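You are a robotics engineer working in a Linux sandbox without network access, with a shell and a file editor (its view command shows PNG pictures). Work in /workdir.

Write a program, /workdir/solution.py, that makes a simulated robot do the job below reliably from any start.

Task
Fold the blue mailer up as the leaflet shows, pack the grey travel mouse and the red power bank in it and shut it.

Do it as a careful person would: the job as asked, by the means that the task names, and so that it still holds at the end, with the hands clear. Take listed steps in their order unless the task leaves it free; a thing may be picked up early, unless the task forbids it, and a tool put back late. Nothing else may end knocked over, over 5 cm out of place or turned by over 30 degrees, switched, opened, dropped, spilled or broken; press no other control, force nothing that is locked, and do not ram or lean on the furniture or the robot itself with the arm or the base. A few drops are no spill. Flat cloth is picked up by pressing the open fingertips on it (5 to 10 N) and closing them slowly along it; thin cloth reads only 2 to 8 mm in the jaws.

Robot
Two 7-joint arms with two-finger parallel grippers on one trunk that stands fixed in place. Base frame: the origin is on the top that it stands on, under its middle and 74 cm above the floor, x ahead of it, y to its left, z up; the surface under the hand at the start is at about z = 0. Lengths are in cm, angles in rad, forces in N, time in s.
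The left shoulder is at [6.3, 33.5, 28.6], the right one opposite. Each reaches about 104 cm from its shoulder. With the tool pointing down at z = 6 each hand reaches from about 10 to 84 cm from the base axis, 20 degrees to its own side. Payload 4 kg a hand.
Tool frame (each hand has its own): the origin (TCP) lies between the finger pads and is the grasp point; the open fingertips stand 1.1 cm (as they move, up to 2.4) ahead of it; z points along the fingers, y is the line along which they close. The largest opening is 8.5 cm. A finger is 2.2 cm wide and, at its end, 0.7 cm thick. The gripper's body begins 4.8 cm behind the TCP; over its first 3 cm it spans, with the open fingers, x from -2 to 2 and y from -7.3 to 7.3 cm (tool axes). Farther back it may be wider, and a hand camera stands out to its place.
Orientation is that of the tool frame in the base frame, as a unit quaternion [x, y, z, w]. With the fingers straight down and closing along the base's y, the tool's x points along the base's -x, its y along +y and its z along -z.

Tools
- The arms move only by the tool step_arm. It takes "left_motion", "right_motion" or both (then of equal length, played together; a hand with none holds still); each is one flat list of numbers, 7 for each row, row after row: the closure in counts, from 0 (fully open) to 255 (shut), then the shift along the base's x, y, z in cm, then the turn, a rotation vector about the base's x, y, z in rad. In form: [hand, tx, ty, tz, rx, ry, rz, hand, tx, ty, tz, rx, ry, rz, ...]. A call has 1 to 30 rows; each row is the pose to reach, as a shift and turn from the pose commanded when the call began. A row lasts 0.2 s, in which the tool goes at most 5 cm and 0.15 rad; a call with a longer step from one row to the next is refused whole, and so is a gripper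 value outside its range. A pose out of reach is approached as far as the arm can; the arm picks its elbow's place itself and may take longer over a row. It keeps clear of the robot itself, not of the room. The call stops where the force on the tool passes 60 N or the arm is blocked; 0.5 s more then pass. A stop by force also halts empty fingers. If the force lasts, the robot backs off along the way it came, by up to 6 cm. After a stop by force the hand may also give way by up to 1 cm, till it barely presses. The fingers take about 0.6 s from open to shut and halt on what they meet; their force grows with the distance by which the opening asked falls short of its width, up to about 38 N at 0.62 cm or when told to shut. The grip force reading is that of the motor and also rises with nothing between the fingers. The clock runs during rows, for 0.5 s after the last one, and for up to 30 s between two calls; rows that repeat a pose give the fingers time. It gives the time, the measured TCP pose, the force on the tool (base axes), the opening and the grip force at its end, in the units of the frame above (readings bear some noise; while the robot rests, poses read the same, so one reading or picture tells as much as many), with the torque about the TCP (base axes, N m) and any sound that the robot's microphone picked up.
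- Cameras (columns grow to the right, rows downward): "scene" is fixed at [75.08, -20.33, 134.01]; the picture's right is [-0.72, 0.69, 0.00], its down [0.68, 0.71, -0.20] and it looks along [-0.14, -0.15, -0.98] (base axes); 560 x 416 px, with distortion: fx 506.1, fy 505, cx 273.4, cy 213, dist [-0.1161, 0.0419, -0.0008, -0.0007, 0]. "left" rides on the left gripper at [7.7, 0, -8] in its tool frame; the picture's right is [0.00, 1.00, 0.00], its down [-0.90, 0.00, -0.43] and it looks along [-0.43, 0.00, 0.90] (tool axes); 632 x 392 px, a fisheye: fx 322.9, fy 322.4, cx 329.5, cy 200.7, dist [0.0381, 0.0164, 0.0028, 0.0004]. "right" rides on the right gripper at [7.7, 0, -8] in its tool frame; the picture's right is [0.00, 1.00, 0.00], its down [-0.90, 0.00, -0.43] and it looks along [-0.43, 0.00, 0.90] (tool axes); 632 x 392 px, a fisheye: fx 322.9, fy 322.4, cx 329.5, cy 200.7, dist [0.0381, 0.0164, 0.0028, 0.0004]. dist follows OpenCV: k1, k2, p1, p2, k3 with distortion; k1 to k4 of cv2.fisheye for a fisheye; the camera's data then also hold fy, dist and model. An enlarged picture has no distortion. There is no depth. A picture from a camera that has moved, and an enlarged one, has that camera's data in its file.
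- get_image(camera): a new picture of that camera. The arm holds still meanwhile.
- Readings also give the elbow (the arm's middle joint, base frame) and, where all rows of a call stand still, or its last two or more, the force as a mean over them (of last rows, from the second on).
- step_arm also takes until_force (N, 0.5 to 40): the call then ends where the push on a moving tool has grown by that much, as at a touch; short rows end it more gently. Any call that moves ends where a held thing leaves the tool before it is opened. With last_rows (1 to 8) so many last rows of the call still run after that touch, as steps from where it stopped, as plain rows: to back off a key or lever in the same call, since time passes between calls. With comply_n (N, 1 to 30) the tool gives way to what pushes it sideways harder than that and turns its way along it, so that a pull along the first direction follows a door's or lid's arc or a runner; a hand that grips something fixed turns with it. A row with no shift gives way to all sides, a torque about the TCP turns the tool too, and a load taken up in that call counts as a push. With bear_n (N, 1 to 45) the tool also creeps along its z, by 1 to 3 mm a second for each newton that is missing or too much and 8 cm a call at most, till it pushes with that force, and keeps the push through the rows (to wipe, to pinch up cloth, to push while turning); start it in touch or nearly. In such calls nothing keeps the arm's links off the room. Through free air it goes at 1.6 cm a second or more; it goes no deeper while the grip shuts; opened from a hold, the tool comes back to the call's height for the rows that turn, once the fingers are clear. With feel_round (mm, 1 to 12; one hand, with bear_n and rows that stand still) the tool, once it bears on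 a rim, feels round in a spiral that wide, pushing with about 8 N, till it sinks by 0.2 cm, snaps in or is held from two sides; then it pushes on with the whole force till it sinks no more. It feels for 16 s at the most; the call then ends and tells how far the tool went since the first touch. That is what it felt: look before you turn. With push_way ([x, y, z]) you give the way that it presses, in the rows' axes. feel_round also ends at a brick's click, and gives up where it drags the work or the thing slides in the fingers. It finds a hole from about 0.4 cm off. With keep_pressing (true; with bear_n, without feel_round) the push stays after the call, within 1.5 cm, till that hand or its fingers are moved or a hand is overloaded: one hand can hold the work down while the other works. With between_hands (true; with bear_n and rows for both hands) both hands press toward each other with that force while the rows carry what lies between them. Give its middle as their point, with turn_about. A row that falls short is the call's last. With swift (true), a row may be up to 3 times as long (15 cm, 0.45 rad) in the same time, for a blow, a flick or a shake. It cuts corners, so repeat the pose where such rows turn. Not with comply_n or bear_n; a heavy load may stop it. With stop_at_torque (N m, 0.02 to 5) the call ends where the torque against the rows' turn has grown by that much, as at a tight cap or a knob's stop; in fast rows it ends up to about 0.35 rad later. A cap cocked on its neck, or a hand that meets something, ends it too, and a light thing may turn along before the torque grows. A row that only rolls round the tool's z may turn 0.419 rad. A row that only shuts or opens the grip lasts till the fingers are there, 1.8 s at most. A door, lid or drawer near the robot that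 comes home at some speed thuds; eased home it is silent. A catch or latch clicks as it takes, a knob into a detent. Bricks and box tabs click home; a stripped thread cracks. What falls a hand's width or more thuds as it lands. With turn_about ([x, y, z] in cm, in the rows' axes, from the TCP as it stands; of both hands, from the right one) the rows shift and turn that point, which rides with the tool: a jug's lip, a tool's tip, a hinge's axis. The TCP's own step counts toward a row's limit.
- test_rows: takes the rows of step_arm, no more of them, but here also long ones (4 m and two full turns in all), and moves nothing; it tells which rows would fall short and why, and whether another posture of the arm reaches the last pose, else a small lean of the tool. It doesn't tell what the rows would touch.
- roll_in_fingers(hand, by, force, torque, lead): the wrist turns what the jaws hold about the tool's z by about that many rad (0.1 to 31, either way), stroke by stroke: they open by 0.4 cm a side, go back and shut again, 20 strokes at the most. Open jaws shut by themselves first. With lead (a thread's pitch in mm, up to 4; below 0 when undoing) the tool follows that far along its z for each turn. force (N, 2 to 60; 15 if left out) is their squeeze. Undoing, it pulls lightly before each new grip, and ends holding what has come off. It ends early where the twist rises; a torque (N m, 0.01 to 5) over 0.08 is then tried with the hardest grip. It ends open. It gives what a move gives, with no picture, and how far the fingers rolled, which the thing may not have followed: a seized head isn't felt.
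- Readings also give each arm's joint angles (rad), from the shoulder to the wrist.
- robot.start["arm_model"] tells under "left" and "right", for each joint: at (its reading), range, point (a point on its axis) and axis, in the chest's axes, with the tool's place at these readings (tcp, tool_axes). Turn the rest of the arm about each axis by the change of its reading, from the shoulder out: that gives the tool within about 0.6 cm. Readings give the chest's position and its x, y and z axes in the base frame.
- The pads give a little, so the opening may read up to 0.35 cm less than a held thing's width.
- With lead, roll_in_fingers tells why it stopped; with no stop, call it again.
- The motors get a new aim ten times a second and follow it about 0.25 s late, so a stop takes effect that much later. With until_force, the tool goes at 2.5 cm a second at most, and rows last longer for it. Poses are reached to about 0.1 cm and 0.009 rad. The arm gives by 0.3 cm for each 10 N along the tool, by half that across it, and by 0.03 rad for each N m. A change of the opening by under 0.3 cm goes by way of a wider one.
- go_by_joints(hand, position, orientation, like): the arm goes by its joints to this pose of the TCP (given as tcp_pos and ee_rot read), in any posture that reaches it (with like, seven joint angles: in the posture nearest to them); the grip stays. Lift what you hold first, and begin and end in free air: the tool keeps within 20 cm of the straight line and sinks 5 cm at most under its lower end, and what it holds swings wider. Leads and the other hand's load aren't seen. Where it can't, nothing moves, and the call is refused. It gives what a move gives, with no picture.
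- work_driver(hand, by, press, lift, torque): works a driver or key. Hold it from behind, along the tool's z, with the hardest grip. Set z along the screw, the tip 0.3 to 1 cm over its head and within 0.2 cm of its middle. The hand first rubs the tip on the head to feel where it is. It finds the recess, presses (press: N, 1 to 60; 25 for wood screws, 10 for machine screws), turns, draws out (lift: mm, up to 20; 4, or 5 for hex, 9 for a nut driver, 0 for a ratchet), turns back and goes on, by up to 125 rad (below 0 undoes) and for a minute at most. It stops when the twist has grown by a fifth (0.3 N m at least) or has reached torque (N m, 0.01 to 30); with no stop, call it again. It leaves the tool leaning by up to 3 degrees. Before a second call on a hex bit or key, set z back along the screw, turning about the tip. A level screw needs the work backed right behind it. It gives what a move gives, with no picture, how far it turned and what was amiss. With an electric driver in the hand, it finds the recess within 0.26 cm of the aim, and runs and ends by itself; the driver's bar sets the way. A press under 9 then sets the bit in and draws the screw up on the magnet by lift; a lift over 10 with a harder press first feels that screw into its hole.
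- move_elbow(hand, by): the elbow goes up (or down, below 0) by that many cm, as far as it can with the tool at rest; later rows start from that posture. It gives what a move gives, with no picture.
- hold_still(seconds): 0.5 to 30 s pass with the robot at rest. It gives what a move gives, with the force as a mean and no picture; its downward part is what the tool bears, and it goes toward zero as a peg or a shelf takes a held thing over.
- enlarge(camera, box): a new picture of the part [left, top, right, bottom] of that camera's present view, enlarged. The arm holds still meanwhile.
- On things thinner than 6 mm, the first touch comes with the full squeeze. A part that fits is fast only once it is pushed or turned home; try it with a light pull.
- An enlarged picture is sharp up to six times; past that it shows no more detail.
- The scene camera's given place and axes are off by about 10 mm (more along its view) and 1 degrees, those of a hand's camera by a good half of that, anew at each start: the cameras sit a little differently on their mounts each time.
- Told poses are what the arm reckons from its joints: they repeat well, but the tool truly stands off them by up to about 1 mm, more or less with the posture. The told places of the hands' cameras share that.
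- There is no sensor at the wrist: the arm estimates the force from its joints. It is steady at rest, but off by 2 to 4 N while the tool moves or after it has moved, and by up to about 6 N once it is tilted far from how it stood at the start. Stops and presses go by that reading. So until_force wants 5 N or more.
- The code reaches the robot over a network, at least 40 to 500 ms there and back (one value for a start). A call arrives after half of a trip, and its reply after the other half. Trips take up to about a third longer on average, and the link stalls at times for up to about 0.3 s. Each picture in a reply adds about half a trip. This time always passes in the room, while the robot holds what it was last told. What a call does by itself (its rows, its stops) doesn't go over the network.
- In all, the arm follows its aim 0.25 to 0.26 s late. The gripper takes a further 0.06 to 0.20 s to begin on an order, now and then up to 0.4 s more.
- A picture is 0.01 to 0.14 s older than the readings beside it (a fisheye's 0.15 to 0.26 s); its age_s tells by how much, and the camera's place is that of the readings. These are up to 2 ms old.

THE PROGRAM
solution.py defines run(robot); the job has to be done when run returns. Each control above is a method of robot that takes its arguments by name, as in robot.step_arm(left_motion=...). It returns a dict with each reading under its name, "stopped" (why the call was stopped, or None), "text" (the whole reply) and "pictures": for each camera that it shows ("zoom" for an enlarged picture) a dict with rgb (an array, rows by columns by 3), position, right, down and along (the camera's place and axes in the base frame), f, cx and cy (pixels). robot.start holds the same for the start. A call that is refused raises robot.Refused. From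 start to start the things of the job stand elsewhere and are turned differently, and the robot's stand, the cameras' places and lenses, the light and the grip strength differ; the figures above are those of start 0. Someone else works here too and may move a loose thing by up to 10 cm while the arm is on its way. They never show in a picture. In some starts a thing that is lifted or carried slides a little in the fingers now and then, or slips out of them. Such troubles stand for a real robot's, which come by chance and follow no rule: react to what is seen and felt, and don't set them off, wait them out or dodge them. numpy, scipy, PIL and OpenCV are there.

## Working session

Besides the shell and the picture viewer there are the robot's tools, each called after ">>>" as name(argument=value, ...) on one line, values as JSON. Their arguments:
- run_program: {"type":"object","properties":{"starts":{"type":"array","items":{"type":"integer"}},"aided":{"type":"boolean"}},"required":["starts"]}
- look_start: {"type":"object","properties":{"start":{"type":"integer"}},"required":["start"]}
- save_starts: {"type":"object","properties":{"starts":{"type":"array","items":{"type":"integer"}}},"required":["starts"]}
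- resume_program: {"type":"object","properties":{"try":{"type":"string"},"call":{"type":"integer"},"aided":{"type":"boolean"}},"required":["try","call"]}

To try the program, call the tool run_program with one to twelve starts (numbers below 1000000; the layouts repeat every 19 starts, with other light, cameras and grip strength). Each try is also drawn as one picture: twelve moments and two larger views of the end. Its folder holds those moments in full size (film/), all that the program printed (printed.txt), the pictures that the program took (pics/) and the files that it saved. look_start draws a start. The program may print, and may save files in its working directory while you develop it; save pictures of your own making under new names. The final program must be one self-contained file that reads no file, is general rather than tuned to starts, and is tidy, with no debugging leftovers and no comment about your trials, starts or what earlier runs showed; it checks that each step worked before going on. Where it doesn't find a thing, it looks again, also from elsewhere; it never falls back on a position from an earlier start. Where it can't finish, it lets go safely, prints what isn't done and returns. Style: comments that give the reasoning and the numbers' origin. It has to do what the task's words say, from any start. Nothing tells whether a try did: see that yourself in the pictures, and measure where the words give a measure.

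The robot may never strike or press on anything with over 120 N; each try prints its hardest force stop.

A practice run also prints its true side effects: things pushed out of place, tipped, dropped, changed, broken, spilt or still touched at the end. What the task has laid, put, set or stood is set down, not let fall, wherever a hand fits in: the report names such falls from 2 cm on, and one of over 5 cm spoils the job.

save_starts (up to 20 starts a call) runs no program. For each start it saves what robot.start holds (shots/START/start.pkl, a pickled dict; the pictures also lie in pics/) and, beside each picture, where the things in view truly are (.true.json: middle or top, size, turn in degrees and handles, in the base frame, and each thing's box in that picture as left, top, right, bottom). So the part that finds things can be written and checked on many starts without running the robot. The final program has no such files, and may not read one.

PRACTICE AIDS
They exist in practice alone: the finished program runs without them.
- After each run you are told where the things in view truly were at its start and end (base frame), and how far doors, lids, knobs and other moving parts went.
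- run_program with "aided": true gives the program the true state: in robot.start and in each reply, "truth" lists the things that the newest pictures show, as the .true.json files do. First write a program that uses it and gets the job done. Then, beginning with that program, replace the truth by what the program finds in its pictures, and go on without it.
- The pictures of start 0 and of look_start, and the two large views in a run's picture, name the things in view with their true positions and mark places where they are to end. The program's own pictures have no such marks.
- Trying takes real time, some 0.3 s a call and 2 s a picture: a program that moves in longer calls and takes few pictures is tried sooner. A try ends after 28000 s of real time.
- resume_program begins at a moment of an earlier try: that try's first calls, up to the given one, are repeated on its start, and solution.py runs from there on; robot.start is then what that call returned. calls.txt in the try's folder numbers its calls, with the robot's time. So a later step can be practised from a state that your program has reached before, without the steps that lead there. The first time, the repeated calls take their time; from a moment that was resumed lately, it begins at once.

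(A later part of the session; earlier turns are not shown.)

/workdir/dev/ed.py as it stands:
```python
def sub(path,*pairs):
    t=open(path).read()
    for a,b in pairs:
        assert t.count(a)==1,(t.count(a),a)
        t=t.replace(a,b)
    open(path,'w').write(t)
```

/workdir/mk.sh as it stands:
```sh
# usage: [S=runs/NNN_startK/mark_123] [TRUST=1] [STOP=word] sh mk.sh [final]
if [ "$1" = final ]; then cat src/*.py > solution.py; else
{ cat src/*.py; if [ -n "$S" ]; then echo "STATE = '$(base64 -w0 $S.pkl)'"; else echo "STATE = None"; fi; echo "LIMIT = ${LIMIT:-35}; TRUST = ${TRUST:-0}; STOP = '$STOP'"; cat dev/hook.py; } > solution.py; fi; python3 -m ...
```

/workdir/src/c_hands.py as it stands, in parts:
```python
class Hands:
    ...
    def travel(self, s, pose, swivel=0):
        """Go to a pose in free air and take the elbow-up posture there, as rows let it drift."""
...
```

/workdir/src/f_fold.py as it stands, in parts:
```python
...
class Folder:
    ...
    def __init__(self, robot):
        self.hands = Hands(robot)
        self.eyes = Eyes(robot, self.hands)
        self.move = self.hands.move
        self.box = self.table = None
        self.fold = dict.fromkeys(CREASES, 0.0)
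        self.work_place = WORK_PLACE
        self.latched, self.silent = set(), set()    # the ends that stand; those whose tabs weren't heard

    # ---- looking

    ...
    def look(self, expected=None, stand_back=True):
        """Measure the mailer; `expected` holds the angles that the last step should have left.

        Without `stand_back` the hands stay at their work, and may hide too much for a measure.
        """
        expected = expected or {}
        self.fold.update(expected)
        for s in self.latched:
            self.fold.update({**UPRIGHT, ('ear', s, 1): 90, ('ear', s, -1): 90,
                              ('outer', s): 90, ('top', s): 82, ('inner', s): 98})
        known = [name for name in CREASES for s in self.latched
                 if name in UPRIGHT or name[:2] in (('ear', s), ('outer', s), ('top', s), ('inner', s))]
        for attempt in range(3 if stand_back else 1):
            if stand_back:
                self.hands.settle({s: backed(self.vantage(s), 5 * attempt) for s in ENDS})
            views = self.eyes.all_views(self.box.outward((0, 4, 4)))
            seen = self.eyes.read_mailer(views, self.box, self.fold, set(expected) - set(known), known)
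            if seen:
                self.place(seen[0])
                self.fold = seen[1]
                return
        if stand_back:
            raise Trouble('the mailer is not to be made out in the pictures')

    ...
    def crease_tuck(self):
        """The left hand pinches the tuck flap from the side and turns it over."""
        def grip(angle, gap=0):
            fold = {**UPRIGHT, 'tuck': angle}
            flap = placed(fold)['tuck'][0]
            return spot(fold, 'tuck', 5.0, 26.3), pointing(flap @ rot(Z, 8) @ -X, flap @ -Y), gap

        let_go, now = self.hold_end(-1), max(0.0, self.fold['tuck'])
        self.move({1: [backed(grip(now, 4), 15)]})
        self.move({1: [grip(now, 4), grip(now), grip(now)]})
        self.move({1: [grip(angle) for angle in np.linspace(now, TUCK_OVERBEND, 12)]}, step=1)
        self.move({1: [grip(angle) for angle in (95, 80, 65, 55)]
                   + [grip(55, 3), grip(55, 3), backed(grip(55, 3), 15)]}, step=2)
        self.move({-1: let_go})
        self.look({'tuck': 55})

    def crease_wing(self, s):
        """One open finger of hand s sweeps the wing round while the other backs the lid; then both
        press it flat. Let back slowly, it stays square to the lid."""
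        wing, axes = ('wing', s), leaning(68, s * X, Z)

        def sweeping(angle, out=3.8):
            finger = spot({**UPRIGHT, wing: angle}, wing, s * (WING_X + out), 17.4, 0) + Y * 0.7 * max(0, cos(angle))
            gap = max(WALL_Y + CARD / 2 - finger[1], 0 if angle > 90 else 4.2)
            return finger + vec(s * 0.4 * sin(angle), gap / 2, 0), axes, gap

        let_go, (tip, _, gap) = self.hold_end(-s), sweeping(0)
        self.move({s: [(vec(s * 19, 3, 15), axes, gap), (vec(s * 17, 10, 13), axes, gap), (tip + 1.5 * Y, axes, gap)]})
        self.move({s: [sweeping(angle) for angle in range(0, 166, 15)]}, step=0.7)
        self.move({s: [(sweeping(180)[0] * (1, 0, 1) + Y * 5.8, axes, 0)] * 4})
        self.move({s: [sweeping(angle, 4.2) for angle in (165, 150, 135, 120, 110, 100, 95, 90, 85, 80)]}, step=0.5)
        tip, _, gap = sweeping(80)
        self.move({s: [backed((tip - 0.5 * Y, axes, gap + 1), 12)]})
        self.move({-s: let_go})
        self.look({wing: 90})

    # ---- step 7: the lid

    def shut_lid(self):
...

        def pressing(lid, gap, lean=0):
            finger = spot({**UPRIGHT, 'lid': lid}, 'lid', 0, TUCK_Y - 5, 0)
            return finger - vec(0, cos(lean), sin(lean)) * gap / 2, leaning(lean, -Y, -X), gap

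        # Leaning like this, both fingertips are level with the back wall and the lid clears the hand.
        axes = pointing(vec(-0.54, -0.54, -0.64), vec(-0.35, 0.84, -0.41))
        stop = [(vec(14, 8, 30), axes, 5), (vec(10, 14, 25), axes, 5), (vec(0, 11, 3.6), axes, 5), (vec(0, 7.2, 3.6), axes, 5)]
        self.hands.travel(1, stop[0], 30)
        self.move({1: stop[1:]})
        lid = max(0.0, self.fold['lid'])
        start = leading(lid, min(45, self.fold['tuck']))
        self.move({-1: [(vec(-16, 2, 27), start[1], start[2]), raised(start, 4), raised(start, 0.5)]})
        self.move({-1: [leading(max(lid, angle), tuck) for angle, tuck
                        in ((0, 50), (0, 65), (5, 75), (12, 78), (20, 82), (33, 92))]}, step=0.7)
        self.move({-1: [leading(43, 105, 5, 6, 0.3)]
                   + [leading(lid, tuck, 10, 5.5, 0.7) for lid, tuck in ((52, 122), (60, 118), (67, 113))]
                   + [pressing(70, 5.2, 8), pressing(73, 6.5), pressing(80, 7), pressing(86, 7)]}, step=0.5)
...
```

```bash
cd /workdir; for s in 0 10 12; do echo == $s; awk '/packing the grey/{f=1} f' runs/058_start$s/log.txt | grep "^STEP\|^LOOK\|^FIND\|>>\|shut_lid" | cut -c1-150; done
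```

```text
== 0
STEP call 198 t425 elbow -23: packing the grey travel mouse
FIND 201 grey travel mouse 0.1s 66.7,-63.6 y142 true 66.7,-63.7,1.1 y-40 t0
FIND 205 grey travel mouse 0.1s 66.9,-63.9 y151 true 66.7,-63.7,1.1 y-40 t0
STEP call 209 t445 elbow -8: packing the grey travel mouse
FIND 212 grey travel mouse 0.2s 62.1,-53.3 y148 true 62.0,-53.2,1.1 y-40 t0
FIND 216 grey travel mouse 0.1s 62.0,-53.1 y139 true 62.0,-53.2,1.1 y-40 t0
LOOK 229 [[147, 128], [180, 142], [136, 89]] 0.5s err -0.34,0.24 y0.2 
STEP call 229 t477 elbow -19: packing the grey travel mouse
FIND 232 grey travel mouse 0.1s 46.1,-28.1 y97 true 46.1,-28.1,1.4 y97 t0
STEP call 232 t477 elbow 0: packing the red power bank
FIND 235 red power bank 0.2s 27.8,-36.0 y144 true 27.6,-35.8,0.9 y-37 t0
FIND 240 red power bank 0.1s 27.4,-35.8 y146 true 27.6,-35.8,0.9 y-37 t0
LOOK 251 [[143, 127], [177, 124], [136, 90]] 0.5s err -0.39,0.23 y0.4 
STEP call 251 t506 elbow -19: packing the red power bank
FIND 254 red power bank 0.1s 45.4,-21.3 y8 true 45.4,-21.0,1.2 y7 t0
STEP call 254 t506 elbow 0: shutting the lid
  256 shut_lid:18  M0.4,-0.2,0.2 y-0 t0 |L -0.0,7.2,3.6 F-0,-0,-1 g5.0 s42 r38
  257 shut_lid:21  M0.4,-0.2,0.2 y-0 t0 |R 0.0,7.0,20.9 F1,1,0 g6.5 s-1 r33
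  258 shut_lid:22 l=30 tf=89 M0.4,-0.2,0.2 y-0 t0 |R -0.0,0.3,14.7 F3,1,4 g6.6 s-1 r38
  259 shut_lid:24 l=81 tf=97 M0.3,-0.7,0.2 y-0 t0 |R -0.0,-4.1,7.2 F2,2,4 g7.0 s-2 r41
  260 shut_lid:27 l=91 tf=88 M0.3,-0.7,0.2 y-0 t0 |R 0.0,-4.1,6.2 F3,3,8 g7.1 s-2 r41
  261 shut_lid:28  M0.3,-0.7,0.2 y-0 t0 |R 0.0,-4.1,12.6 F1,2,0 g7.0 s-2 r45
  262 shut_lid:29  M0.3,-0.7,0.2 y-0 t0 |L 10.0,13.9,24.9 F-1,-1,-1 g5.0 s33 r26 |R -12.0,-2.0,22.0 F2,2,1 g7.0 s-0 r50
LOOK 267 [[148, 132], [160, 137], [156, 115]] 0.4s err -0.34,0.09 y0.7 l 124/91
STEP call 267 t549 elbow -18: None
== 10
STEP call 193 t430 elbow -22: packing the grey travel mouse
FIND 196 grey travel mouse 0.1s 57.4,-67.1 y79 true 57.5,-67.2,1.1 y82 t0
FIND 200 grey travel mouse 0.1s 57.5,-67.3 y80 true 57.5,-67.2,1.1 y82 t0
STEP call 204 t450 elbow -8: packing the grey travel mouse
FIND 207 grey travel mouse 0.1s 55.1,-54.6 y76 true 55.3,-54.9,1.1 y82 t0
FIND 211 grey travel mouse 0.1s 54.9,-55.0 y81 true 55.3,-54.9,1.1 y82 t0
LOOK 224 [[192, 169], [177, 154], [141, 89]] 0.7s err -0.26,0.20 y-0.5 lwt 82/88 liw 98/92
STEP call 224 t481 elbow -16: packing the grey travel mouse
FIND 227 grey travel mouse 0.1s 45.7,-27.3 y95 true 45.6,-27.3,1.4 y96 t0
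STEP call 227 t481 elbow 0: packing the red power bank
FIND 230 red power bank 0.1s 26.2,-45.2 y96 true 26.0,-45.2,0.9 y-84 t0
FIND 234 red power bank 0.1s 25.6,-45.5 y96 true 26.0,-45.2,0.9 y-84 t0
LOOK 245 [[189, 151], [178, 156], [139, 89]] 0.5s err -0.27,0.21 y-0.5 lwt 82/88 liw 98/92
STEP call 245 t508 elbow -16: packing the red power bank
FIND 248 red power bank 0.1s 44.8,-20.4 y96 true 44.9,-20.2,1.2 y-84 t0
STEP call 248 t508 elbow 0: shutting the lid
  250 shut_lid:18  M0.3,-0.2,0.2 y+1 t0 |L 0.0,7.1,3.6 F0,2,-2 g5.0 s43 r34
  251 shut_lid:21  M0.3,-0.2,0.2 y+1 t0 |R -0.0,6.9,20.9 F0,0,1 g6.5 s-1 r33
  252 shut_lid:22 l=31 tf=89 M0.3,-0.2,0.2 y+1 t0 |R 0.0,0.3,14.7 F1,-1,6 g6.5 s-1 r37
  253 shut_lid:24 l=82 tf=97 M0.2,-0.7,0.2 y-0 t0 |R 0.0,-4.1,7.1 F0,-1,4 g7.1 s-2 r40
  254 shut_lid:27 l=91 tf=88 M0.2,-0.7,0.2 y-0 t0 |R 0.0,-4.1,6.3 F0,-0,10 g7.2 s-2 r40
  255 shut_lid:28  M0.2,-0.7,0.2 y-0 t0 |R 0.0,-4.1,12.6 F-1,-1,0 g7.0 s-1 r44
  256 shut_lid:29  M0.2,-0.7,0.2 y-0 t0 |L 10.1,14.0,25.1 F-1,2,-2 g5.0 s32 r22 |R -12.0,-2.0,22.0 F2,-1,1 g7.0 s-0 r48
LOOK 261 [[166, 159], [144, 126], [143, 98]] 0.2s err -0.26,0.05 y0.4 l 107/91 lwt 82/88 liw 98/92
STEP call 261 t550 elbow -20: None
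== 12
STEP call 195 t421 elbow -22: packing the grey travel mouse
FIND 198 grey travel mouse 0.2s 64.6,-62.9 y56 true 64.9,-63.0,1.1 y60 t0
FIND 202 grey travel mouse 0.1s 65.9,-63.9 y53 true 64.9,-63.0,1.1 y60 t0
STEP call 206 t439 elbow -8: packing the grey travel mouse
FIND 209 grey travel mouse 0.1s 57.5,-52.8 y54 true 57.7,-53.1,1.1 y61 t0
FIND 213 grey travel mouse 0.1s 57.7,-53.1 y60 true 57.7,-53.1,1.1 y61 t0
LOOK 226 [[160, 138], [172, 120], [164, 96]] 0.5s err -0.28,0.14 y0.0 tf 145/55 rlw 83/92 liw 98/94
STEP call 226 t470 elbow -9: packing the grey travel mouse
FIND 229 grey travel mouse 0.1s 46.3,-28.2 y96 true 46.2,-28.1,1.4 y-84 t0
STEP call 229 t470 elbow 0: packing the red power bank
FIND 232 red power bank 0.2s 29.8,-25.4 y111 true 30.6,-25.0,0.9 y-70 t0
FIND 237 red power bank 0.1s 30.3,-25.1 y110 true 30.6,-25.0,0.9 y-70 t0
LOOK 248 [[162, 138], [173, 121], [169, 96]] 0.5s err -0.28,0.14 y0.0 tf 148/55 rlw 83/92 liw 98/94
STEP call 248 t510 elbow -16: packing the red power bank
FIND 251 red power bank 0.1s 44.8,-21.4 y96 true 44.8,-21.2,1.2 y95 t0
STEP call 251 t510 elbow 0: shutting the lid
  253 shut_lid:18  M0.3,-0.1,0.2 y-0 t0 |L 0.1,7.2,3.6 F3,0,4 g5.0 s42 r37
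  254 shut_lid:21  M0.3,-0.1,0.2 y-0 t0 |R -0.0,7.3,21.0 F-0,-2,0 g6.5 s-1 r33
  255 shut_lid:22 l=33 tf=87 M0.3,-0.1,0.2 y-0 t0 |R 0.0,0.3,14.6 F-1,-2,6 g6.5 s-2 r38
  256 shut_lid:24 l=83 tf=96 M0.3,-0.0,0.2 y-1 t0 |R -0.0,-4.0,7.1 F-4,-1,6 g7.0 s-2 r41
  257 shut_lid:27 l=91 tf=88 M0.3,-0.0,0.2 y-1 t0 |R -0.0,-4.1,6.3 F-3,-0,10 g7.1 s-2 r41
  258 shut_lid:28  M0.3,-0.0,0.2 y-1 t0 |R 0.0,-4.0,12.6 F-2,-3,-1 g7.0 s-2 r44
  259 shut_lid:29  M0.3,-0.0,0.2 y-1 t0 |L 10.1,14.1,25.0 F2,-1,5 g5.0 s32 r25 |R -12.0,-2.0,22.0 F-0,-1,0 g7.0 s-1 r50
LOOK 264 [[141, 133], [154, 136], [158, 120]] 0.2s err -0.21,0.03 y0.5 l 112/91 rlw 85/92 liw 98/94
STEP call 264 t553 elbow -19: None
```

```bash
cd /workdir/dev; python3 - <<'E'
from ed import sub
sub('/workdir/src/f_fold.py',
("""    # the ends that stand; those whose tabs weren't heard
""","""    # the ends that stand; those whose tabs weren't heard
        self.creased = set()                        # the lid's flaps, once they were seen to keep their angle
"""),
("""('top', s), ('inner', s))]
        for attempt""","""('top', s), ('inner', s))]
        known += self.creased
        for attempt"""),
("""        self.look({'tuck': 55})
""","""        self.look({'tuck': 55})
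        if 35 < self.fold['tuck'] < 75:
            self.creased.add('tuck')
"""),
("""        self.look({wing: 90})
""","""        self.look({wing: 90})
        if self.fold[wing] > 80:
            self.creased.add(wing)
"""),
("""        self.hands.travel(1, stop[0], 30)
""","""        self.creased.discard('tuck')
        self.hands.travel(1, stop[0], 30)
"""))
E
cd ..; LIMIT=45 sh mk.sh
```

```text
(no output)
```

>>> run_program(starts=[20,21,22,23,24,25,26,27,28,30,32,34], aided=true)

```text
start 20: the program ran to its end; ended at 596 s after 258 calls; force stops 0; side effects: none; picture: runs/059_start20/film.png
truly, at the start (base frame, cm): blue mailer middle [61.6, -39.1, 0.2], turned 133.0 degrees; grey travel mouse middle [60.0, -68.0, 1.1], turned 103.0 degrees; blue mailer inside top [61.3, -39.4, 0.3], turned 133.0 degrees; red power bank middle [23.4, -36.1, 0.9], turned 177.0 degrees; blue mailer tuck flap middle [42.2, -57.1, 0.2], turned to -0.0 degrees (shut 90.0, open 0.0); blue mailer lid middle [48.4, -51.3, 0.2], turned to -0.0 degrees (shut 90.0, open 0.0); leaflet middle [24.2, -62.3, 13.3], turned 137.0 degrees; blue mailer left lid wing middle [55.9, -59.5, 0.2], turned to 0.0 degrees (shut 90.0, open 0.0); blue mailer right lid wing middle [40.9, -43.3, 0.2], turned to 0.0 degrees (shut 90.0, open 0.0); blue mailer back wall middle [54.9, -45.3, 0.2], turned to -0.0 degrees (shut 90.0, open 0.0); blue mailer left back ear middle [63.3, -54.1, 0.2], turned to 0.0 degrees (shut 90.0, open 0.0); dishcloth middle [15.9, 5.5, 1.6], its own corners [[14.9, -0.7, 0.2], [6.7, 1.9, 0.1], [20.9, 16.9, 0.1], [30.6, 0.1, 0.1]], 33% lying open; blue mailer right back ear middle [46.8, -36.3, 0.2], turned to 0.0 degrees (shut 90.0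, open 0.0); blue mailer right inner wall middle [48.0, -24.5, 0.2], turned to 0.0 degrees (shut 90.0, open 0.0); blue mailer left outer wall middle [70.4, -48.7, 0.2], turned to -0.0 degrees (shut 90.0, open 0.0); blue mailer right wall top middle [50.4, -27.1, 0.2], turned to 0.0 degrees (shut 90.0, open 0.0)
truly, at the end (base frame, cm): blue mailer middle [46.7, -22.3, 0.2], turned 97.0 degrees; blue mailer right wall top middle [45.6, -12.8, 6.5], turned to 80.9 degrees (shut 90.0, open 0.0); blue mailer left wall top middle [47.8, -31.7, 6.5], turned to 85.8 degrees (shut 90.0, open 0.0); blue mailer right outer wall middle [45.5, -12.5, 3.3], turned to 89.6 degrees (shut 90.0, open 0.0); blue mailer right lid wing middle [45.6, -13.7, 3.9], turned to 92.2 degrees (shut 90.0, open 0.0); blue mailer right inner wall middle [45.6, -13.2, 3.5], turned to 98.4 degrees (shut 90.0, open 0.0); blue mailer left outer wall middle [47.8, -32.0, 3.3], turned to 89.6 degrees (shut 90.0, open 0.0); blue mailer left lid wing middle [47.6, -30.8, 3.9], turned to 92.5 degrees (shut 90.0, open 0.0); blue mailer left inner wall middle [47.7, -31.3, 3.4], turned to 93.5 degrees (shut 90.0, open 0.0); blue mailer lid middle [46.7, -22.3, 6.2], turned to 91.1 degrees (shut 90.0, open 0.0); blue mailer front wall middle [52.6, -21.6, 3.3], turned to 89.1 degrees (shut 90.0, open 0.0); blue mailer tuck flap middle [52.3, -21.6, 3.2], turned to 88.5 degrees (shut 90.0, open 0.0); blue mailer back wall middle [40.9, -22.9, 3.3], turned to 91.2 degrees (shut 90.0, open 0.0); leaflet middle [24.2, -62.3, 13.3], turned 137.0 degrees; dishcloth middle [15.9, 5.5, 1.6], its own corners [[14.9, -0.7, 0.2], [6.7, 1.9, 0.1], [20.9, 16.9, 0.1], [30.6, 0.1, 0.1]], 33% lying open; red plug middle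 [78.7, -62.1, 0.6], turned 135.0 degrees
truly, parts that move: blue mailer tuck flap turns from 90 (shut) to 0 (open) degrees: -0 at the start, -0.9 to 107.7 on the way, 88.5 at the end; blue mailer lid turns from 90 (shut) to 0 (open) degrees: -0 at the start, -1.6 to 91.1 on the way, 91.1 at the end; blue mailer left lid wing turns from 90 (shut) to 0 (open) degrees: 0 at the start, 0 to 172 on the way, 92.5 at the end; blue mailer right lid wing turns from 90 (shut) to 0 (open) degrees: 0 at the start, 0 to 172 on the way, 92.2 at the end; blue mailer back wall turns from 90 (shut) to 0 (open) degrees: -0 at the start, -0.3 to 144.6 on the way, 91.2 at the end; blue mailer left back ear turns from 90 (shut) to 0 (open) degrees: 0 at the start, -16.2 to 162.9 on the way, 89.5 at the end; blue mailer right back ear turns from 90 (shut) to 0 (open) degrees: 0 at the start, -16.5 to 160.6 on the way, 89.5 at the end; blue mailer right inner wall turns from 90 (shut) to 0 (open) degrees: 0 at the start, 0 to 108.7 on the way, 98.4 at the end
The mailer is folded, packed and shut.

start 21: the program ran to its end; ended at 611 s after 288 calls; force stops 0; side effects: none; picture: runs/059_start21/film.png
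truly, at the start (base frame, cm): blue mailer middle [58.8, -30.5, 0.2], turned 165.0 degrees; grey travel mouse middle [57.6, -68.4, 1.1], turned -164.0 degrees; blue mailer inside top [58.7, -30.9, 0.3], turned 165.0 degrees; red power bank middle [29.9, -32.5, 0.9], turned 162.0 degrees; leaflet middle [31.4, -67.6, 13.3], turned 138.0 degrees; blue mailer tuck flap middle [51.9, -56.1, 0.2], turned to -0.0 degrees (shut 90.0, open 0.0); blue mailer right front ear middle [49.4, -18.8, 0.2], turned to -0.0 degrees (shut 90.0, open 0.0); blue mailer right lid wing middle [43.5, -45.1, 0.2], turned to 0.0 degrees (shut 90.0, open 0.0); dishcloth middle [15.9, 5.5, 1.6], its own corners [[14.9, -0.6, 0.2], [6.7, 1.9, 0.1], [20.9, 16.9, 0.1], [30.6, 0.1, 0.1]], 33% lying open; blue mailer right inner wall middle [39.5, -25.4, 0.2], turned to 0.0 degrees (shut 90.0, open 0.0); blue mailer lid middle [54.1, -47.9, 0.2], turned to -0.0 degrees (shut 90.0, open 0.0); blue mailer right wall top middle [42.9, -26.2, 0.2], turned to 0.0 degrees (shut 90.0, open 0.0); blue mailer right outer wall middle [46.2, -27.2, 0.2], turned to -0.0 degrees (shut 90.0, open 0.0); blue mailer left lid wing middle [64.8, -50.8, 0.2], turned to 0.0 degrees (shut 90.0, open 0.0); blue mailer right back ear middle [44.8, -36.0, 0.2], turned to 0.0 degrees (shut 90.0, open 0.0); blue mailer back wall middle [56.4, -39.3, 0.2], turned to -0.0 degrees (shut 90.0, open 0.0)
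truly, at the end (base frame, cm): blue mailer middle [45.4, -23.3, 0.2], turned 99.0 degrees; grey travel mouse middle [46.4, -28.1, 1.4], turned 100.0 degrees; blue mailer inside top [45.0, -23.4, 0.3], turned 99.0 degrees; red power bank middle [50.9, -44.0, 0.9], turned -23.0 degrees; blue mailer right lid wing middle [40.4, -15.4, 12.3], turned to 91.8 degrees (shut 90.0, open 0.0); blue mailer right wall top middle [43.9, -13.9, 6.5], turned to 81.3 degrees (shut 90.0, open 0.0); blue mailer tuck flap middle [41.7, -23.9, 19.5], turned to 55.6 degrees (shut 90.0, open 0.0); blue mailer left lid wing middle [43.1, -32.4, 12.3], turned to 92.2 degrees (shut 90.0, open 0.0); blue mailer right outer wall middle [43.9, -13.6, 3.3], turned to 89.6 degrees (shut 90.0, open 0.0); blue mailer right inner wall middle [44.0, -14.3, 3.5], turned to 98.0 degrees (shut 90.0, open 0.0); blue mailer lid middle [39.4, -24.2, 12.2], turned to 1.2 degrees (shut 90.0, open 0.0); blue mailer left wall top middle [46.9, -32.7, 6.5], turned to 82.7 degrees (shut 90.0, open 0.0); blue mailer front wall middle [51.2, -22.4, 3.3], turned to 90.2 degrees (shut 90.0, open 0.0); blue mailer left outer wall middle [46.9, -33.0, 3.3], turned to 89.6 degrees (shut 90.0, open 0.0); blue mailer left inner wall middle [46.8, -32.3, 3.4], turned to 96.6 degrees (shut 90.0, open 0.0); blue mailer back wall middle [39.5, -24.2, 3.3], turned to 88.8 degrees (shut 90.0, open 0.0)
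truly, parts that move: blue mailer tuck flap turns from 90 (shut) to 0 (open) degrees: -0 at the start, -0 to 111.4 on the way, 55.6 at the end; blue mailer right front ear turns from 90 (shut) to 0 (open) degrees: -0 at the start, -52.2 to 159.6 on the way, 89.5 at the end; blue mailer right lid wing turns from 90 (shut) to 0 (open) degrees: 0 at the start, 0 to 172 on the way, 91.8 at the end; blue mailer right inner wall turns from 90 (shut) to 0 (open) degrees: 0 at the start, 0 to 109.4 on the way, 98 at the end; blue mailer lid turns from 90 (shut) to 0 (open) degrees: -0 at the start, -0.6 to 8.2 on the way, 1.2 at the end; blue mailer right wall top turns from 90 (shut) to 0 (open) degrees: 0 at the start, 0 to 91.9 on the way, 81.3 at the end; blue mailer right outer wall turns from 90 (shut) to 0 (open) degrees: -0 at the start, -0.1 to 90.8 on the way, 89.6 at the end; blue mailer left lid wing turns from 90 (shut) to 0 (open) degrees: 0 at the start, 0 to 172 on the way, 92.2 at the end
Trouble while packing the red power bank: out of reach, approached as far as the arm can: row 1 (row 1: joint 5, 7 at its end (1 is at the shoulder).
Trouble while seeing the mailer: out of reach, approached as far as the arm can: row 1 (row 1: joint 5, 7 at its end (1 is at the shoulder).
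Trouble while seeing the mailer: out of reach, approached as far as the arm can: row 1 (row 1: joint 5, 7 at its end (1 is at the shoulder).
Trouble while seeing the mailer: out of reach, approached as far as the arm can: row 1 (row 1: joint 5, 7 at its end (1 is at the shoulder).
Trouble while seeing the mailer: out of reach, approached as far as the arm can: row 1 (row 1: joint 5, 7 at its end (1 is at the shoulder).
Trouble while seeing the mailer: out of reach, approached as far as the arm can: row 1 (row 1: joint 5, 7 at its end (1 is at the shoulder).
Trouble while seeing the mailer: out of reach, approached as far as the arm can: row 1 (row 1: joint 5, 7 at its end (1 is at the shoulder).
Not done: seeing the mailer, and the steps after it.

start 22: the program ran to its end; ended at 650 s after 275 calls; force stops 0; side effects: none; picture: runs/059_start22/film.png
truly, at the start (base frame, cm): blue mailer middle [62.4, -38.0, 0.2], turned 124.0 degrees; grey travel mouse middle [63.3, -66.0, 1.1], turned 105.0 degrees; blue mailer inside top [62.1, -38.2, 0.3], turned 124.0 degrees; red power bank middle [29.3, -35.2, 0.9], turned 8.0 degrees; blue mailer left lid wing middle [53.5, -57.2, 0.2], turned to 0.0 degrees (shut 90.0, open 0.0); blue mailer tuck flap middle [40.4, -52.7, 0.2], turned to -0.0 degrees (shut 90.0, open 0.0); leaflet middle [24.4, -63.9, 13.3], turned 135.0 degrees; blue mailer lid middle [47.5, -47.9, 0.2], turned to -0.0 degrees (shut 90.0, open 0.0); blue mailer left back ear middle [61.7, -53.0, 0.2], turned to 0.0 degrees (shut 90.0, open 0.0); blue mailer back wall middle [54.9, -43.0, 0.2], turned to -0.0 degrees (shut 90.0, open 0.0); blue mailer right lid wing middle [41.3, -38.8, 0.2], turned to 0.0 degrees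 (shut 90.0, open 0.0); blue mailer right inner wall middle [51.4, -21.4, 0.2], turned to 0.0 degrees (shut 90.0, open 0.0); blue mailer left outer wall middle [69.6, -48.8, 0.2], turned to -0.0 degrees (shut 90.0, open 0.0); blue mailer left wall top middle [71.6, -51.7, 0.2], turned to 0.0 degrees (shut 90.0, open 0.0); blue mailer right back ear middle [48.3, -32.9, 0.2], turned to 0.0 degrees (shut 90.0, open 0.0); blue mailer right wall top middle [53.3, -24.3, 0.2], turned to 0.0 degrees (shut 90.0, open 0.0)
truly, at the end (base frame, cm): blue mailer middle [45.9, -21.9, 0.2], turned 95.0 degrees; blue mailer right wall top middle [45.1, -12.4, 6.5], turned to 80.0 degrees (shut 90.0, open 0.0); blue mailer left wall top middle [46.6, -31.4, 6.5], turned to 80.7 degrees (shut 90.0, open 0.0); blue mailer right outer wall middle [45.1, -12.0, 3.3], turned to 89.6 degrees (shut 90.0, open 0.0); blue mailer right front ear middle [48.6, -12.1, 3.4], turned to 89.5 degrees (shut 90.0, open 0.0); blue mailer left front ear middle [50.1, -31.1, 3.4], turned to 89.5 degrees (shut 90.0, open 0.0); blue mailer left outer wall middle [46.7, -31.7, 3.3], turned to 89.6 degrees (shut 90.0, open 0.0); blue mailer right lid wing middle [45.1, -13.4, 3.9], turned to 94.1 degrees (shut 90.0, open 0.0); blue mailer left lid wing middle [46.5, -30.4, 3.9], turned to 93.1 degrees (shut 90.0, open 0.0); blue mailer right inner wall middle [45.1, -12.8, 3.5], turned to 99.2 degrees (shut 90.0, open 0.0); blue mailer left inner wall middle [46.6, -31.0, 3.5], turned to 98.5 degrees (shut 90.0, open 0.0); blue mailer lid middle [45.8, -21.9, 6.2], turned to 91.1 degrees (shut 90.0, open 0.0); blue mailer front wall middle [52.0, -21.4, 3.3], turned to 85.5 degrees (shut 90.0, open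 0.0); blue mailer tuck flap middle [51.5, -21.4, 3.2], turned to 88.4 degrees (shut 90.0, open 0.0); blue mailer back wall middle [40.0, -22.3, 3.3], turned to 91.2 degrees (shut 90.0, open 0.0); leaflet middle [24.4, -63.9, 13.3], turned 135.0 degrees
truly, parts that move: blue mailer left lid wing turns from 90 (shut) to 0 (open) degrees: 0 at the start, 0 to 172 on the way, 93.1 at the end; blue mailer tuck flap turns from 90 (shut) to 0 (open) degrees: -0 at the start, -0 to 111.8 on the way, 88.4 at the end; blue mailer lid turns from 90 (shut) to 0 (open) degrees: -0 at the start, -0.6 to 91.1 on the way, 91.1 at the end; blue mailer left back ear turns from 90 (shut) to 0 (open) degrees: 0 at the start, -13.1 to 161.5 on the way, 89.5 at the end; blue mailer back wall turns from 90 (shut) to 0 (open) degrees: -0 at the start, -0.3 to 143.4 on the way, 91.2 at the end; blue mailer right lid wing turns from 90 (shut) to 0 (open) degrees: 0 at the start, -0.1 to 172 on the way, 94.1 at the end; blue mailer right inner wall turns from 90 (shut) to 0 (open) degrees: 0 at the start, 0 to 109.1 on the way, 99.2 at the end; blue mailer left outer wall turns from 90 (shut) to 0 (open) degrees: -0 at the start, -0 to 90.4 on the way, 89.6 at the end
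The mailer is folded, packed and shut.

start 23: the program ran to its end; ended at 427 s after 187 calls; force stops 0; side effects: none; picture: runs/059_start23/film.png
truly, at the start (base frame, cm): blue mailer middle [60.9, -37.9, 0.2], turned 125.0 degrees; grey travel mouse middle [59.9, -64.7, 1.1], turned 98.0 degrees; blue mailer inside top [60.5, -38.2, 0.3], turned 125.0 degrees; red power bank middle [33.5, -30.1, 0.9], turned -106.0 degrees; leaflet middle [30.4, -68.0, 13.3], turned 132.0 degrees; blue mailer tuck flap middle [39.2, -53.1, 0.2], turned to -0.0 degrees (shut 90.0, open 0.0); blue mailer right inner wall middle [49.5, -21.6, 0.2], turned to 0.0 degrees (shut 90.0, open 0.0); blue mailer lid middle [46.2, -48.2, 0.2], turned to -0.0 degrees (shut 90.0, open 0.0); blue mailer right front ear middle [61.2, -22.9, 0.2], turned to -0.0 degrees (shut 90.0, open 0.0); blue mailer right wall top middle [51.4, -24.4, 0.2], turned to 0.0 degrees (shut 90.0, open 0.0); blue mailer right lid wing middle [39.8, -39.2, 0.2], turned to 0.0 degrees (shut 90.0, open 0.0); blue mailer right outer wall middle [53.4, -27.3, 0.2], turned to -0.0 degrees (shut 90.0, open 0.0); blue mailer left lid wing middle [52.4, -57.3, 0.2], turned to 0.0 degrees (shut 90.0, open 0.0); blue mailer back wall middle [53.4, -43.1, 0.2], turned to -0.0 degrees (shut 90.0, open 0.0); blue mailer right back ear middle [46.6, -33.1, 0.2], turned to 0.0 degrees (shut 90.0, open 0.0); blue mailer left back ear middle [60.5, -53.0, 0.2], turned to 0.0 degrees (shut 90.0, open 0.0)
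truly, at the end (base frame, cm): blue mailer middle [45.2, -20.0, 0.3], turned 94.0 degrees; grey travel mouse middle [59.9, -64.7, 1.1], turned 98.0 degrees; blue mailer inside top [44.8, -20.0, 0.5], turned 94.0 degrees; red power bank middle [33.5, -30.1, 0.9], turned -106.0 degrees; blue mailer left inner wall middle [45.9, -31.4, 7.5], turned to 70.7 degrees (shut 90.0, open 0.0); blue mailer right lid wing middle [34.7, -9.7, 11.7], turned to 0.0 degrees (shut 90.0, open 0.0); blue mailer right inner wall middle [43.7, -1.2, 4.8], turned to 1.0 degrees (shut 90.0, open 0.0); blue mailer left lid wing middle [36.4, -31.7, 11.6], turned to -1.1 degrees (shut 90.0, open 0.0); blue mailer left wall top middle [46.1, -33.9, 5.5], turned to 26.2 degrees (shut 90.0, open 0.0); blue mailer right wall top middle [43.9, -4.2, 3.2], turned to 0.9 degrees (shut 90.0, open 0.0); blue mailer right front ear middle [48.5, -10.0, 4.0], turned to 83.7 degrees (shut 90.0, open 0.0); blue mailer left outer wall middle [46.1, -31.8, 2.8], turned to 50.4 degrees (shut 90.0, open 0.0); blue mailer left front ear middle [54.5, -30.6, 3.0], turned to -48.5 degrees (shut 90.0, open 0.0); blue mailer left back ear middle [41.6, -30.0, 3.8], turned to 85.3 degrees (shut 90.0, open 0.0); blue mailer right back ear middle [40.2, -10.6, 3.8], turned to 84.0 degrees (shut 90.0, open 0.0); blue mailer right outer wall middle [44.2, -7.4, 1.7], turned to 25.5 degrees (shut 90.0, open 0.0)
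truly, parts that move: blue mailer tuck flap turns from 90 (shut) to 0 (open) degrees: -0 at the start, -0 to 0.4 on the way, 0.3 at the end; blue mailer right inner wall turns from 90 (shut) to 0 (open) degrees: 0 at the start, 0 to 6.1 on the way, 1 at the end; blue mailer lid turns from 90 (shut) to 0 (open) degrees: -0 at the start, -0.6 to 8.2 on the way, -0.3 at the end; blue mailer right front ear turns from 90 (shut) to 0 (open) degrees: -0 at the start, -45.6 to 166.9 on the way, 83.7 at the end; blue mailer right wall top turns from 90 (shut) to 0 (open) degrees: 0 at the start, 0 to 6.8 on the way, 0.9 at the end; blue mailer right lid wing turns from 90 (shut) to 0 (open) degrees: 0 at the start, 0 to 0 on the way, 0 at the end; blue mailer right outer wall turns from 90 (shut) to 0 (open) degrees: -0 at the start, -0.1 to 91.2 on the way, 25.5 at the end; blue mailer left lid wing turns from 90 (shut) to 0 (open) degrees: 0 at the start, -1.1 to 0.1 on the way, -1.1 at the end
Trouble while rolling the inner wall at the right hand: the inner wall jammed.
Trouble while rolling the inner wall at the right hand: the inner wall jammed.
Not done: rolling the inner wall at the right hand, and the steps after it.

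start 24: the program ran to its end; ended at 398 s after 187 calls; force stops 1, the hardest at 65 N; side effects: none; picture: runs/059_start24/film.png
truly, at the start (base frame, cm): blue mailer middle [58.2, -37.2, 0.2], turned 127.0 degrees; grey travel mouse middle [59.5, -62.0, 1.1], turned 2.0 degrees; blue mailer inside top [57.9, -37.5, 0.3], turned 127.0 degrees; red power bank middle [22.9, -41.5, 0.9], turned 129.0 degrees; blue mailer lid middle [43.9, -48.1, 0.2], turned to -0.0 degrees (shut 90.0, open 0.0); blue mailer right lid wing middle [37.2, -39.4, 0.2], turned to 0.0 degrees (shut 90.0, open 0.0); blue mailer back wall middle [51.0, -42.7, 0.2], turned to -0.0 degrees (shut 90.0, open 0.0); blue mailer right back ear middle [43.7, -33.0, 0.2], turned to 0.0 degrees (shut 90.0, open 0.0); blue mailer tuck flap middle [37.1, -53.3, 0.2], turned to -0.0 degrees (shut 90.0, open 0.0); blue mailer right inner wall middle [46.1, -21.4, 0.2], turned to 0.0 degrees (shut 90.0, open 0.0); blue mailer left lid wing middle [50.6, -56.9, 0.2], turned to 0.0 degrees (shut 90.0, open 0.0); blue mailer left back ear middle [58.5, -52.3, 0.2], turned to 0.0 degrees (shut 90.0, open 0.0); blue mailer right outer wall middle [50.3, -26.9, 0.2], turned to -0.0 degrees (shut 90.0, open 0.0); blue mailer right wall top middle [48.2, -24.1, 0.2], turned to 0.0 degrees (shut 90.0, open 0.0); dishcloth middle [15.9, 5.5, 1.6], its own corners [[14.9, -0.6, 0.2], [6.7, 1.9, 0.1], [20.9, 16.9, 0.1], [30.6, 0.1, 0.1]], 33% lying open; leaflet middle [35.0, -74.2, 13.3], turned 135.0 degrees
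truly, at the end (base frame, cm): blue mailer middle [45.6, -20.5, 0.3], turned 95.0 degrees; grey travel mouse middle [59.5, -62.0, 1.1], turned 2.0 degrees; blue mailer inside top [45.2, -20.6, 0.4], turned 95.0 degrees; red power bank middle [22.9, -41.5, 0.9], turned 129.0 degrees; blue mailer left inner wall middle [46.5, -31.8, 7.5], turned to 67.0 degrees (shut 90.0, open 0.0); blue mailer right inner wall middle [43.8, -1.8, 4.9], turned to 1.0 degrees (shut 90.0, open 0.0); blue mailer left wall top middle [46.8, -34.4, 5.5], turned to 30.9 degrees (shut 90.0, open 0.0); blue mailer left lid wing middle [36.7, -32.4, 11.6], turned to 0.0 degrees (shut 90.0, open 0.0); blue mailer right lid wing middle [34.7, -10.5, 11.6], turned to 0.0 degrees (shut 90.0, open 0.0); blue mailer right wall top middle [44.1, -4.8, 3.3], turned to 0.9 degrees (shut 90.0, open 0.0); blue mailer right front ear middle [48.7, -10.5, 3.9], turned to 84.6 degrees (shut 90.0, open 0.0); blue mailer left outer wall middle [46.6, -32.3, 2.7], turned to 50.6 degrees (shut 90.0, open 0.0); blue mailer left front ear middle [55.0, -31.0, 3.0], turned to -47.1 degrees (shut 90.0, open 0.0); blue mailer left back ear middle [42.1, -30.7, 3.9], turned to 82.9 degrees (shut 90.0, open 0.0); blue mailer right outer wall middle [44.4, -7.9, 1.7], turned to 26.8 degrees (shut 90.0, open 0.0); blue mailer right back ear middle [40.3, -11.2, 3.9], turned to 83.7 degrees (shut 90.0, open 0.0)
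truly, parts that move: blue mailer lid turns from 90 (shut) to 0 (open) degrees: -0 at the start, -0.3 to 8.3 on the way, -0.3 at the end; blue mailer right lid wing turns from 90 (shut) to 0 (open) degrees: 0 at the start, 0 to 0.1 on the way, 0 at the end; blue mailer back wall turns from 90 (shut) to 0 (open) degrees: -0 at the start, -0.3 to 141.8 on the way, 87.8 at the end; blue mailer right back ear turns from 90 (shut) to 0 (open) degrees: 0 at the start, -13.7 to 165.1 on the way, 83.7 at the end; blue mailer tuck flap turns from 90 (shut) to 0 (open) degrees: -0 at the start, -0 to 0.6 on the way, 0.5 at the end; blue mailer right inner wall turns from 90 (shut) to 0 (open) degrees: 0 at the start, 0 to 6.2 on the way, 1 at the end; blue mailer left lid wing turns from 90 (shut) to 0 (open) degrees: 0 at the start, 0 to 0 on the way, 0 at the end; blue mailer left back ear turns from 90 (shut) to 0 (open) degrees: 0 at the start, -9.1 to 162.7 on the way, 82.9 at the end
Trouble while rolling the inner wall at the right hand: the inner wall jammed.
Trouble while rolling the inner wall at the right hand: stopped in row 10 (right hand): the force on the tool passed its limit at 65 N (the readings are from after the stop).
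Not done: rolling the inner wall at the right hand, and the steps after it.

start 25: the program ran to its end; ended at 380 s after 165 calls; force stops 0; side effects: none; picture: runs/059_start25/film.png
truly, at the start (base frame, cm): blue mailer middle [62.4, -39.2, 0.2], turned 120.0 degrees; grey travel mouse middle [59.9, -65.7, 1.1], turned -171.0 degrees; blue mailer inside top [62.1, -39.4, 0.3], turned 120.0 degrees; red power bank middle [28.8, -33.2, 0.9], turned 144.0 degrees; leaflet middle [31.1, -66.8, 13.3], turned 134.0 degrees; blue mailer tuck flap middle [39.6, -52.6, 0.2], turned to -0.0 degrees (shut 90.0, open 0.0); blue mailer left lid wing middle [52.5, -57.8, 0.2], turned to 0.0 degrees (shut 90.0, open 0.0); blue mailer lid middle [46.9, -48.3, 0.2], turned to -0.0 degrees (shut 90.0, open 0.0); blue mailer back wall middle [54.6, -43.8, 0.2], turned to -0.0 degrees (shut 90.0, open 0.0); blue mailer right lid wing middle [41.3, -38.8, 0.2], turned to 0.0 degrees (shut 90.0, open 0.0); blue mailer left back ear middle [60.9, -54.1, 0.2], turned to 0.0 degrees (shut 90.0, open 0.0); blue mailer right inner wall middle [52.3, -22.0, 0.2], turned to 0.0 degrees (shut 90.0, open 0.0); blue mailer right wall top middle [54.1, -24.9, 0.2], turned to 0.0 degrees (shut 90.0, open 0.0); blue mailer right back ear middle [48.6, -33.2, 0.2], turned to 0.0 degrees (shut 90.0, open 0.0); blue mailer right front ear middle [64.0, -24.2, 0.2], turned to -0.0 degrees (shut 90.0, open 0.0); blue mailer right outer wall middle [55.8, -28.0, 0.2], turned to -0.0 degrees (shut 90.0, open 0.0)
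truly, at the end (base frame, cm): blue mailer middle [46.0, -23.1, 0.2], turned 96.0 degrees; grey travel mouse middle [59.9, -65.7, 1.1], turned -171.0 degrees; blue mailer inside top [45.6, -23.1, 0.3], turned 96.0 degrees; red power bank middle [28.8, -33.2, 0.9], turned 144.0 degrees; blue mailer right inner wall middle [44.1, -5.0, 5.7], turned to 1.1 degrees (shut 90.0, open 0.0); blue mailer left inner wall middle [47.9, -41.8, 4.0], turned to -0.6 degrees (shut 90.0, open 0.0); blue mailer right lid wing middle [34.2, -13.2, 11.3], turned to 0.0 degrees (shut 90.0, open 0.0); blue mailer right wall top middle [44.4, -7.8, 3.8], turned to 1.0 degrees (shut 90.0, open 0.0); blue mailer left lid wing middle [36.5, -35.2, 11.3], turned to 0.0 degrees (shut 90.0, open 0.0); blue mailer left front ear middle [52.6, -33.1, 4.0], turned to 63.0 degrees (shut 90.0, open 0.0); blue mailer right front ear middle [50.3, -12.8, 4.1], turned to 83.3 degrees (shut 90.0, open 0.0); blue mailer left wall top middle [47.7, -39.3, 1.7], turned to 31.1 degrees (shut 90.0, open 0.0); blue mailer right outer wall middle [44.7, -10.7, 1.9], turned to 32.8 degrees (shut 90.0, open 0.0); blue mailer left back ear middle [42.3, -33.4, 4.0], turned to 82.5 degrees (shut 90.0, open 0.0); blue mailer right back ear middle [40.3, -13.8, 4.0], turned to 81.9 degrees (shut 90.0, open 0.0); blue mailer left outer wall middle [47.3, -36.0, 0.8], turned to 12.1 degrees (shut 90.0, open 0.0)
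truly, parts that move: blue mailer tuck flap turns from 90 (shut) to 0 (open) degrees: -0 at the start, -0 to 0.3 on the way, 0.2 at the end; blue mailer left lid wing turns from 90 (shut) to 0 (open) degrees: 0 at the start, 0 to 0 on the way, 0 at the end; blue mailer lid turns from 90 (shut) to 0 (open) degrees: -0 at the start, -2.8 to 8.3 on the way, -0.7 at the end; blue mailer back wall turns from 90 (shut) to 0 (open) degrees: -0 at the start, -0.3 to 143.5 on the way, 66.9 at the end; blue mailer right lid wing turns from 90 (shut) to 0 (open) degrees: 0 at the start, 0 to 0.1 on the way, 0 at the end; blue mailer left back ear turns from 90 (shut) to 0 (open) degrees: 0 at the start, -13.7 to 161.9 on the way, 82.5 at the end; blue mailer right inner wall turns from 90 (shut) to 0 (open) degrees: 0 at the start, 0 to 6.3 on the way, 1.1 at the end; blue mailer right wall top turns from 90 (shut) to 0 (open) degrees: 0 at the start, 0 to 7.1 on the way, 1 at the end
Trouble while raising the outer wall at the right hand: the fingers missed the front wall.
Not done: raising the outer wall at the right hand, and the steps after it.

start 26: the program ran to its end; ended at 384 s after 155 calls; force stops 0; side effects: none; picture: runs/059_start26/film.png
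truly, at the start (base frame, cm): blue mailer middle [57.3, -35.4, 0.2], turned 106.0 degrees; grey travel mouse middle [59.1, -65.5, 1.1], turned 164.0 degrees; blue mailer inside top [56.9, -35.6, 0.3], turned 106.0 degrees; red power bank middle [27.9, -25.2, 0.9], turned 38.0 degrees; leaflet middle [26.6, -62.5, 13.3], turned 131.0 degrees; blue mailer right inner wall middle [51.9, -16.3, 0.2], turned to 0.0 degrees (shut 90.0, open 0.0); blue mailer left lid wing middle [43.0, -51.0, 0.2], turned to 0.0 degrees (shut 90.0, open 0.0); blue mailer right wall top middle [52.8, -19.6, 0.2], turned to 0.0 degrees (shut 90.0, open 0.0); blue mailer left back ear middle [52.1, -49.5, 0.2], turned to 0.0 degrees (shut 90.0, open 0.0); blue mailer right outer wall middle [53.8, -22.9, 0.2], turned to -0.0 degrees (shut 90.0, open 0.0); blue mailer right back ear middle [45.4, -26.2, 0.2], turned to 0.0 degrees (shut 90.0, open 0.0); blue mailer left inner wall middle [62.8, -54.6, 0.2], turned to 0.0 degrees (shut 90.0, open 0.0); blue mailer left wall top middle [61.8, -51.3, 0.2], turned to 0.0 degrees (shut 90.0, open 0.0); blue mailer right front ear middle [62.6, -21.3, 0.2], turned to -0.0 degrees (shut 90.0, open 0.0); blue mailer left outer wall middle [60.9, -47.9, 0.2], turned to -0.0 degrees (shut 90.0, open 0.0); blue mailer lid middle [40.1, -40.4, 0.2], turned to -0.0 degrees (shut 90.0, open 0.0)
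truly, at the end (base frame, cm): blue mailer middle [44.4, -22.1, 0.3], turned 100.0 degrees; grey travel mouse middle [59.1, -65.5, 1.1], turned 164.0 degrees; blue mailer inside top [44.0, -22.2, 0.4], turned 100.0 degrees; blue mailer left wall top middle [46.2, -32.5, 6.3], turned to 151.1 degrees (shut 90.0, open 0.0); blue mailer right inner wall middle [40.8, -2.8, 2.8], turned to 0.8 degrees (shut 90.0, open 0.0); blue mailer right wall top middle [41.4, -6.1, 1.9], turned to 0.7 degrees (shut 90.0, open 0.0); blue mailer right front ear middle [50.0, -8.9, 2.9], turned to -17.0 degrees (shut 90.0, open 0.0); blue mailer left outer wall middle [46.2, -32.2, 3.4], turned to 81.8 degrees (shut 90.0, open 0.0); blue mailer left front ear middle [54.4, -32.4, 2.8], turned to -19.8 degrees (shut 90.0, open 0.0); blue mailer left lid wing middle [33.5, -35.4, 9.8], turned to 0.0 degrees (shut 90.0, open 0.0); blue mailer left inner wall middle [45.9, -30.7, 3.4], turned to 5.1 degrees (shut 90.0, open 0.0); blue mailer right lid wing middle [29.5, -13.7, 9.8], turned to 0.0 degrees (shut 90.0, open 0.0); blue mailer right outer wall middle [42.0, -9.4, 1.1], turned to 13.7 degrees (shut 90.0, open 0.0); blue mailer right back ear middle [37.1, -13.4, 4.1], turned to 80.6 degrees (shut 90.0, open 0.0); blue mailer left back ear middle [38.8, -30.3, 3.1], turned to 161.6 degrees (shut 90.0, open 0.0); blue mailer front wall middle [51.5, -20.8, 3.3], turned to 63.6 degrees (shut 90.0, open 0.0)
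truly, parts that move: blue mailer right inner wall turns from 90 (shut) to 0 (open) degrees: 0 at the start, 0 to 6 on the way, 0.8 at the end; blue mailer left lid wing turns from 90 (shut) to 0 (open) degrees: 0 at the start, 0 to 0 on the way, 0 at the end; blue mailer right wall top turns from 90 (shut) to 0 (open) degrees: 0 at the start, 0 to 6.7 on the way, 0.7 at the end; blue mailer left back ear turns from 90 (shut) to 0 (open) degrees: 0 at the start, -9.2 to 171.3 on the way, 161.6 at the end; blue mailer right outer wall turns from 90 (shut) to 0 (open) degrees: -0 at the start, -0.1 to 89.2 on the way, 13.7 at the end; blue mailer right back ear turns from 90 (shut) to 0 (open) degrees: 0 at the start, -12.2 to 166 on the way, 80.6 at the end; blue mailer left inner wall turns from 90 (shut) to 0 (open) degrees: 0 at the start, -12.2 to 8.5 on the way, 5.1 at the end; blue mailer left wall top turns from 90 (shut) to 0 (open) degrees: 0 at the start, 0 to 161.3 on the way, 151.1 at the end
Trouble while raising the outer wall at the left hand: the fingers missed the front wall.
Trouble while raising the outer wall at the left hand: the fingers missed the front wall.
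Trouble while rolling the inner wall at the right hand: the inner wall jammed.
Not done: raising the outer wall at the left hand, and the steps after it.

start 27: the program ran to its end; ended at 366 s after 170 calls; force stops 0; side effects: none; picture: runs/059_start27/film.png
truly, at the start (base frame, cm): blue mailer middle [61.8, -37.2, 0.2], turned 116.0 degrees; grey travel mouse middle [58.8, -66.5, 1.1], turned 12.0 degrees; blue mailer inside top [61.4, -37.4, 0.3], turned 116.0 degrees; red power bank middle [24.3, -39.2, 0.9], turned 67.0 degrees; leaflet middle [24.1, -62.1, 13.3], turned 134.0 degrees; blue mailer left lid wing middle [50.5, -55.1, 0.2], turned to 0.0 degrees (shut 90.0, open 0.0); blue mailer tuck flap middle [38.0, -48.9, 0.2], turned to -0.0 degrees (shut 90.0, open 0.0); blue mailer lid middle [45.7, -45.1, 0.2], turned to -0.0 degrees (shut 90.0, open 0.0); blue mailer left back ear middle [59.1, -52.0, 0.2], turned to 0.0 degrees (shut 90.0, open 0.0); blue mailer back wall middle [53.7, -41.2, 0.2], turned to -0.0 degrees (shut 90.0, open 0.0); blue mailer right inner wall middle [53.0, -19.4, 0.2], turned to 0.0 degrees (shut 90.0, open 0.0); dishcloth middle [15.9, 5.5, 1.6], its own corners [[14.9, -0.6, 0.2], [6.7, 1.9, 0.1], [20.9, 16.9, 0.1], [30.6, 0.1, 0.1]], 33% lying open; blue mailer right wall top middle [54.5, -22.4, 0.2], turned to 0.0 degrees (shut 90.0, open 0.0); blue mailer right lid wing middle [40.8, -35.3, 0.2], turned to 0.0 degrees (shut 90.0, open 0.0); blue mailer left outer wall middle [67.5, -48.9, 0.2], turned to -0.0 degrees (shut 90.0, open 0.0); blue mailer left wall top middle [69.1, -52.0, 0.2], turned to 0.0 degrees (shut 90.0, open 0.0)
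truly, at the end (base frame, cm): blue mailer middle [44.2, -22.8, 0.2], turned 93.0 degrees; grey travel mouse middle [58.8, -66.5, 1.1], turned 12.0 degrees; blue mailer inside top [43.8, -22.8, 0.3], turned 93.0 degrees; red power bank middle [24.3, -39.2, 0.9], turned 67.0 degrees; blue mailer right lid wing middle [37.2, -12.2, 12.3], turned to 0.0 degrees (shut 90.0, open 0.0); blue mailer left lid wing middle [38.5, -34.2, 12.3], turned to 0.1 degrees (shut 90.0, open 0.0); blue mailer left wall top middle [44.8, -32.3, 6.5], turned to 81.3 degrees (shut 90.0, open 0.0); blue mailer right inner wall middle [43.0, -3.5, 2.9], turned to -1.3 degrees (shut 90.0, open 0.0); blue mailer tuck flap middle [37.6, -23.2, 20.7], turned to 0.3 degrees (shut 90.0, open 0.0); blue mailer right front ear middle [47.1, -12.1, 3.2], turned to 67.0 degrees (shut 90.0, open 0.0); blue mailer left outer wall middle [44.8, -32.6, 3.3], turned to 89.6 degrees (shut 90.0, open 0.0); blue mailer right wall top middle [43.2, -6.4, 1.2], turned to 22.9 degrees (shut 90.0, open 0.0); blue mailer left inner wall middle [44.8, -31.9, 3.5], turned to 98.0 degrees (shut 90.0, open 0.0); blue mailer right back ear middle [40.1, -12.8, 3.3], turned to 74.7 degrees (shut 90.0, open 0.0); blue mailer right outer wall middle [43.4, -9.9, 0.6], turned to 7.7 degrees (shut 90.0, open 0.0); blue mailer lid middle [37.9, -23.2, 12.2], turned to -0.1 degrees (shut 90.0, open 0.0)
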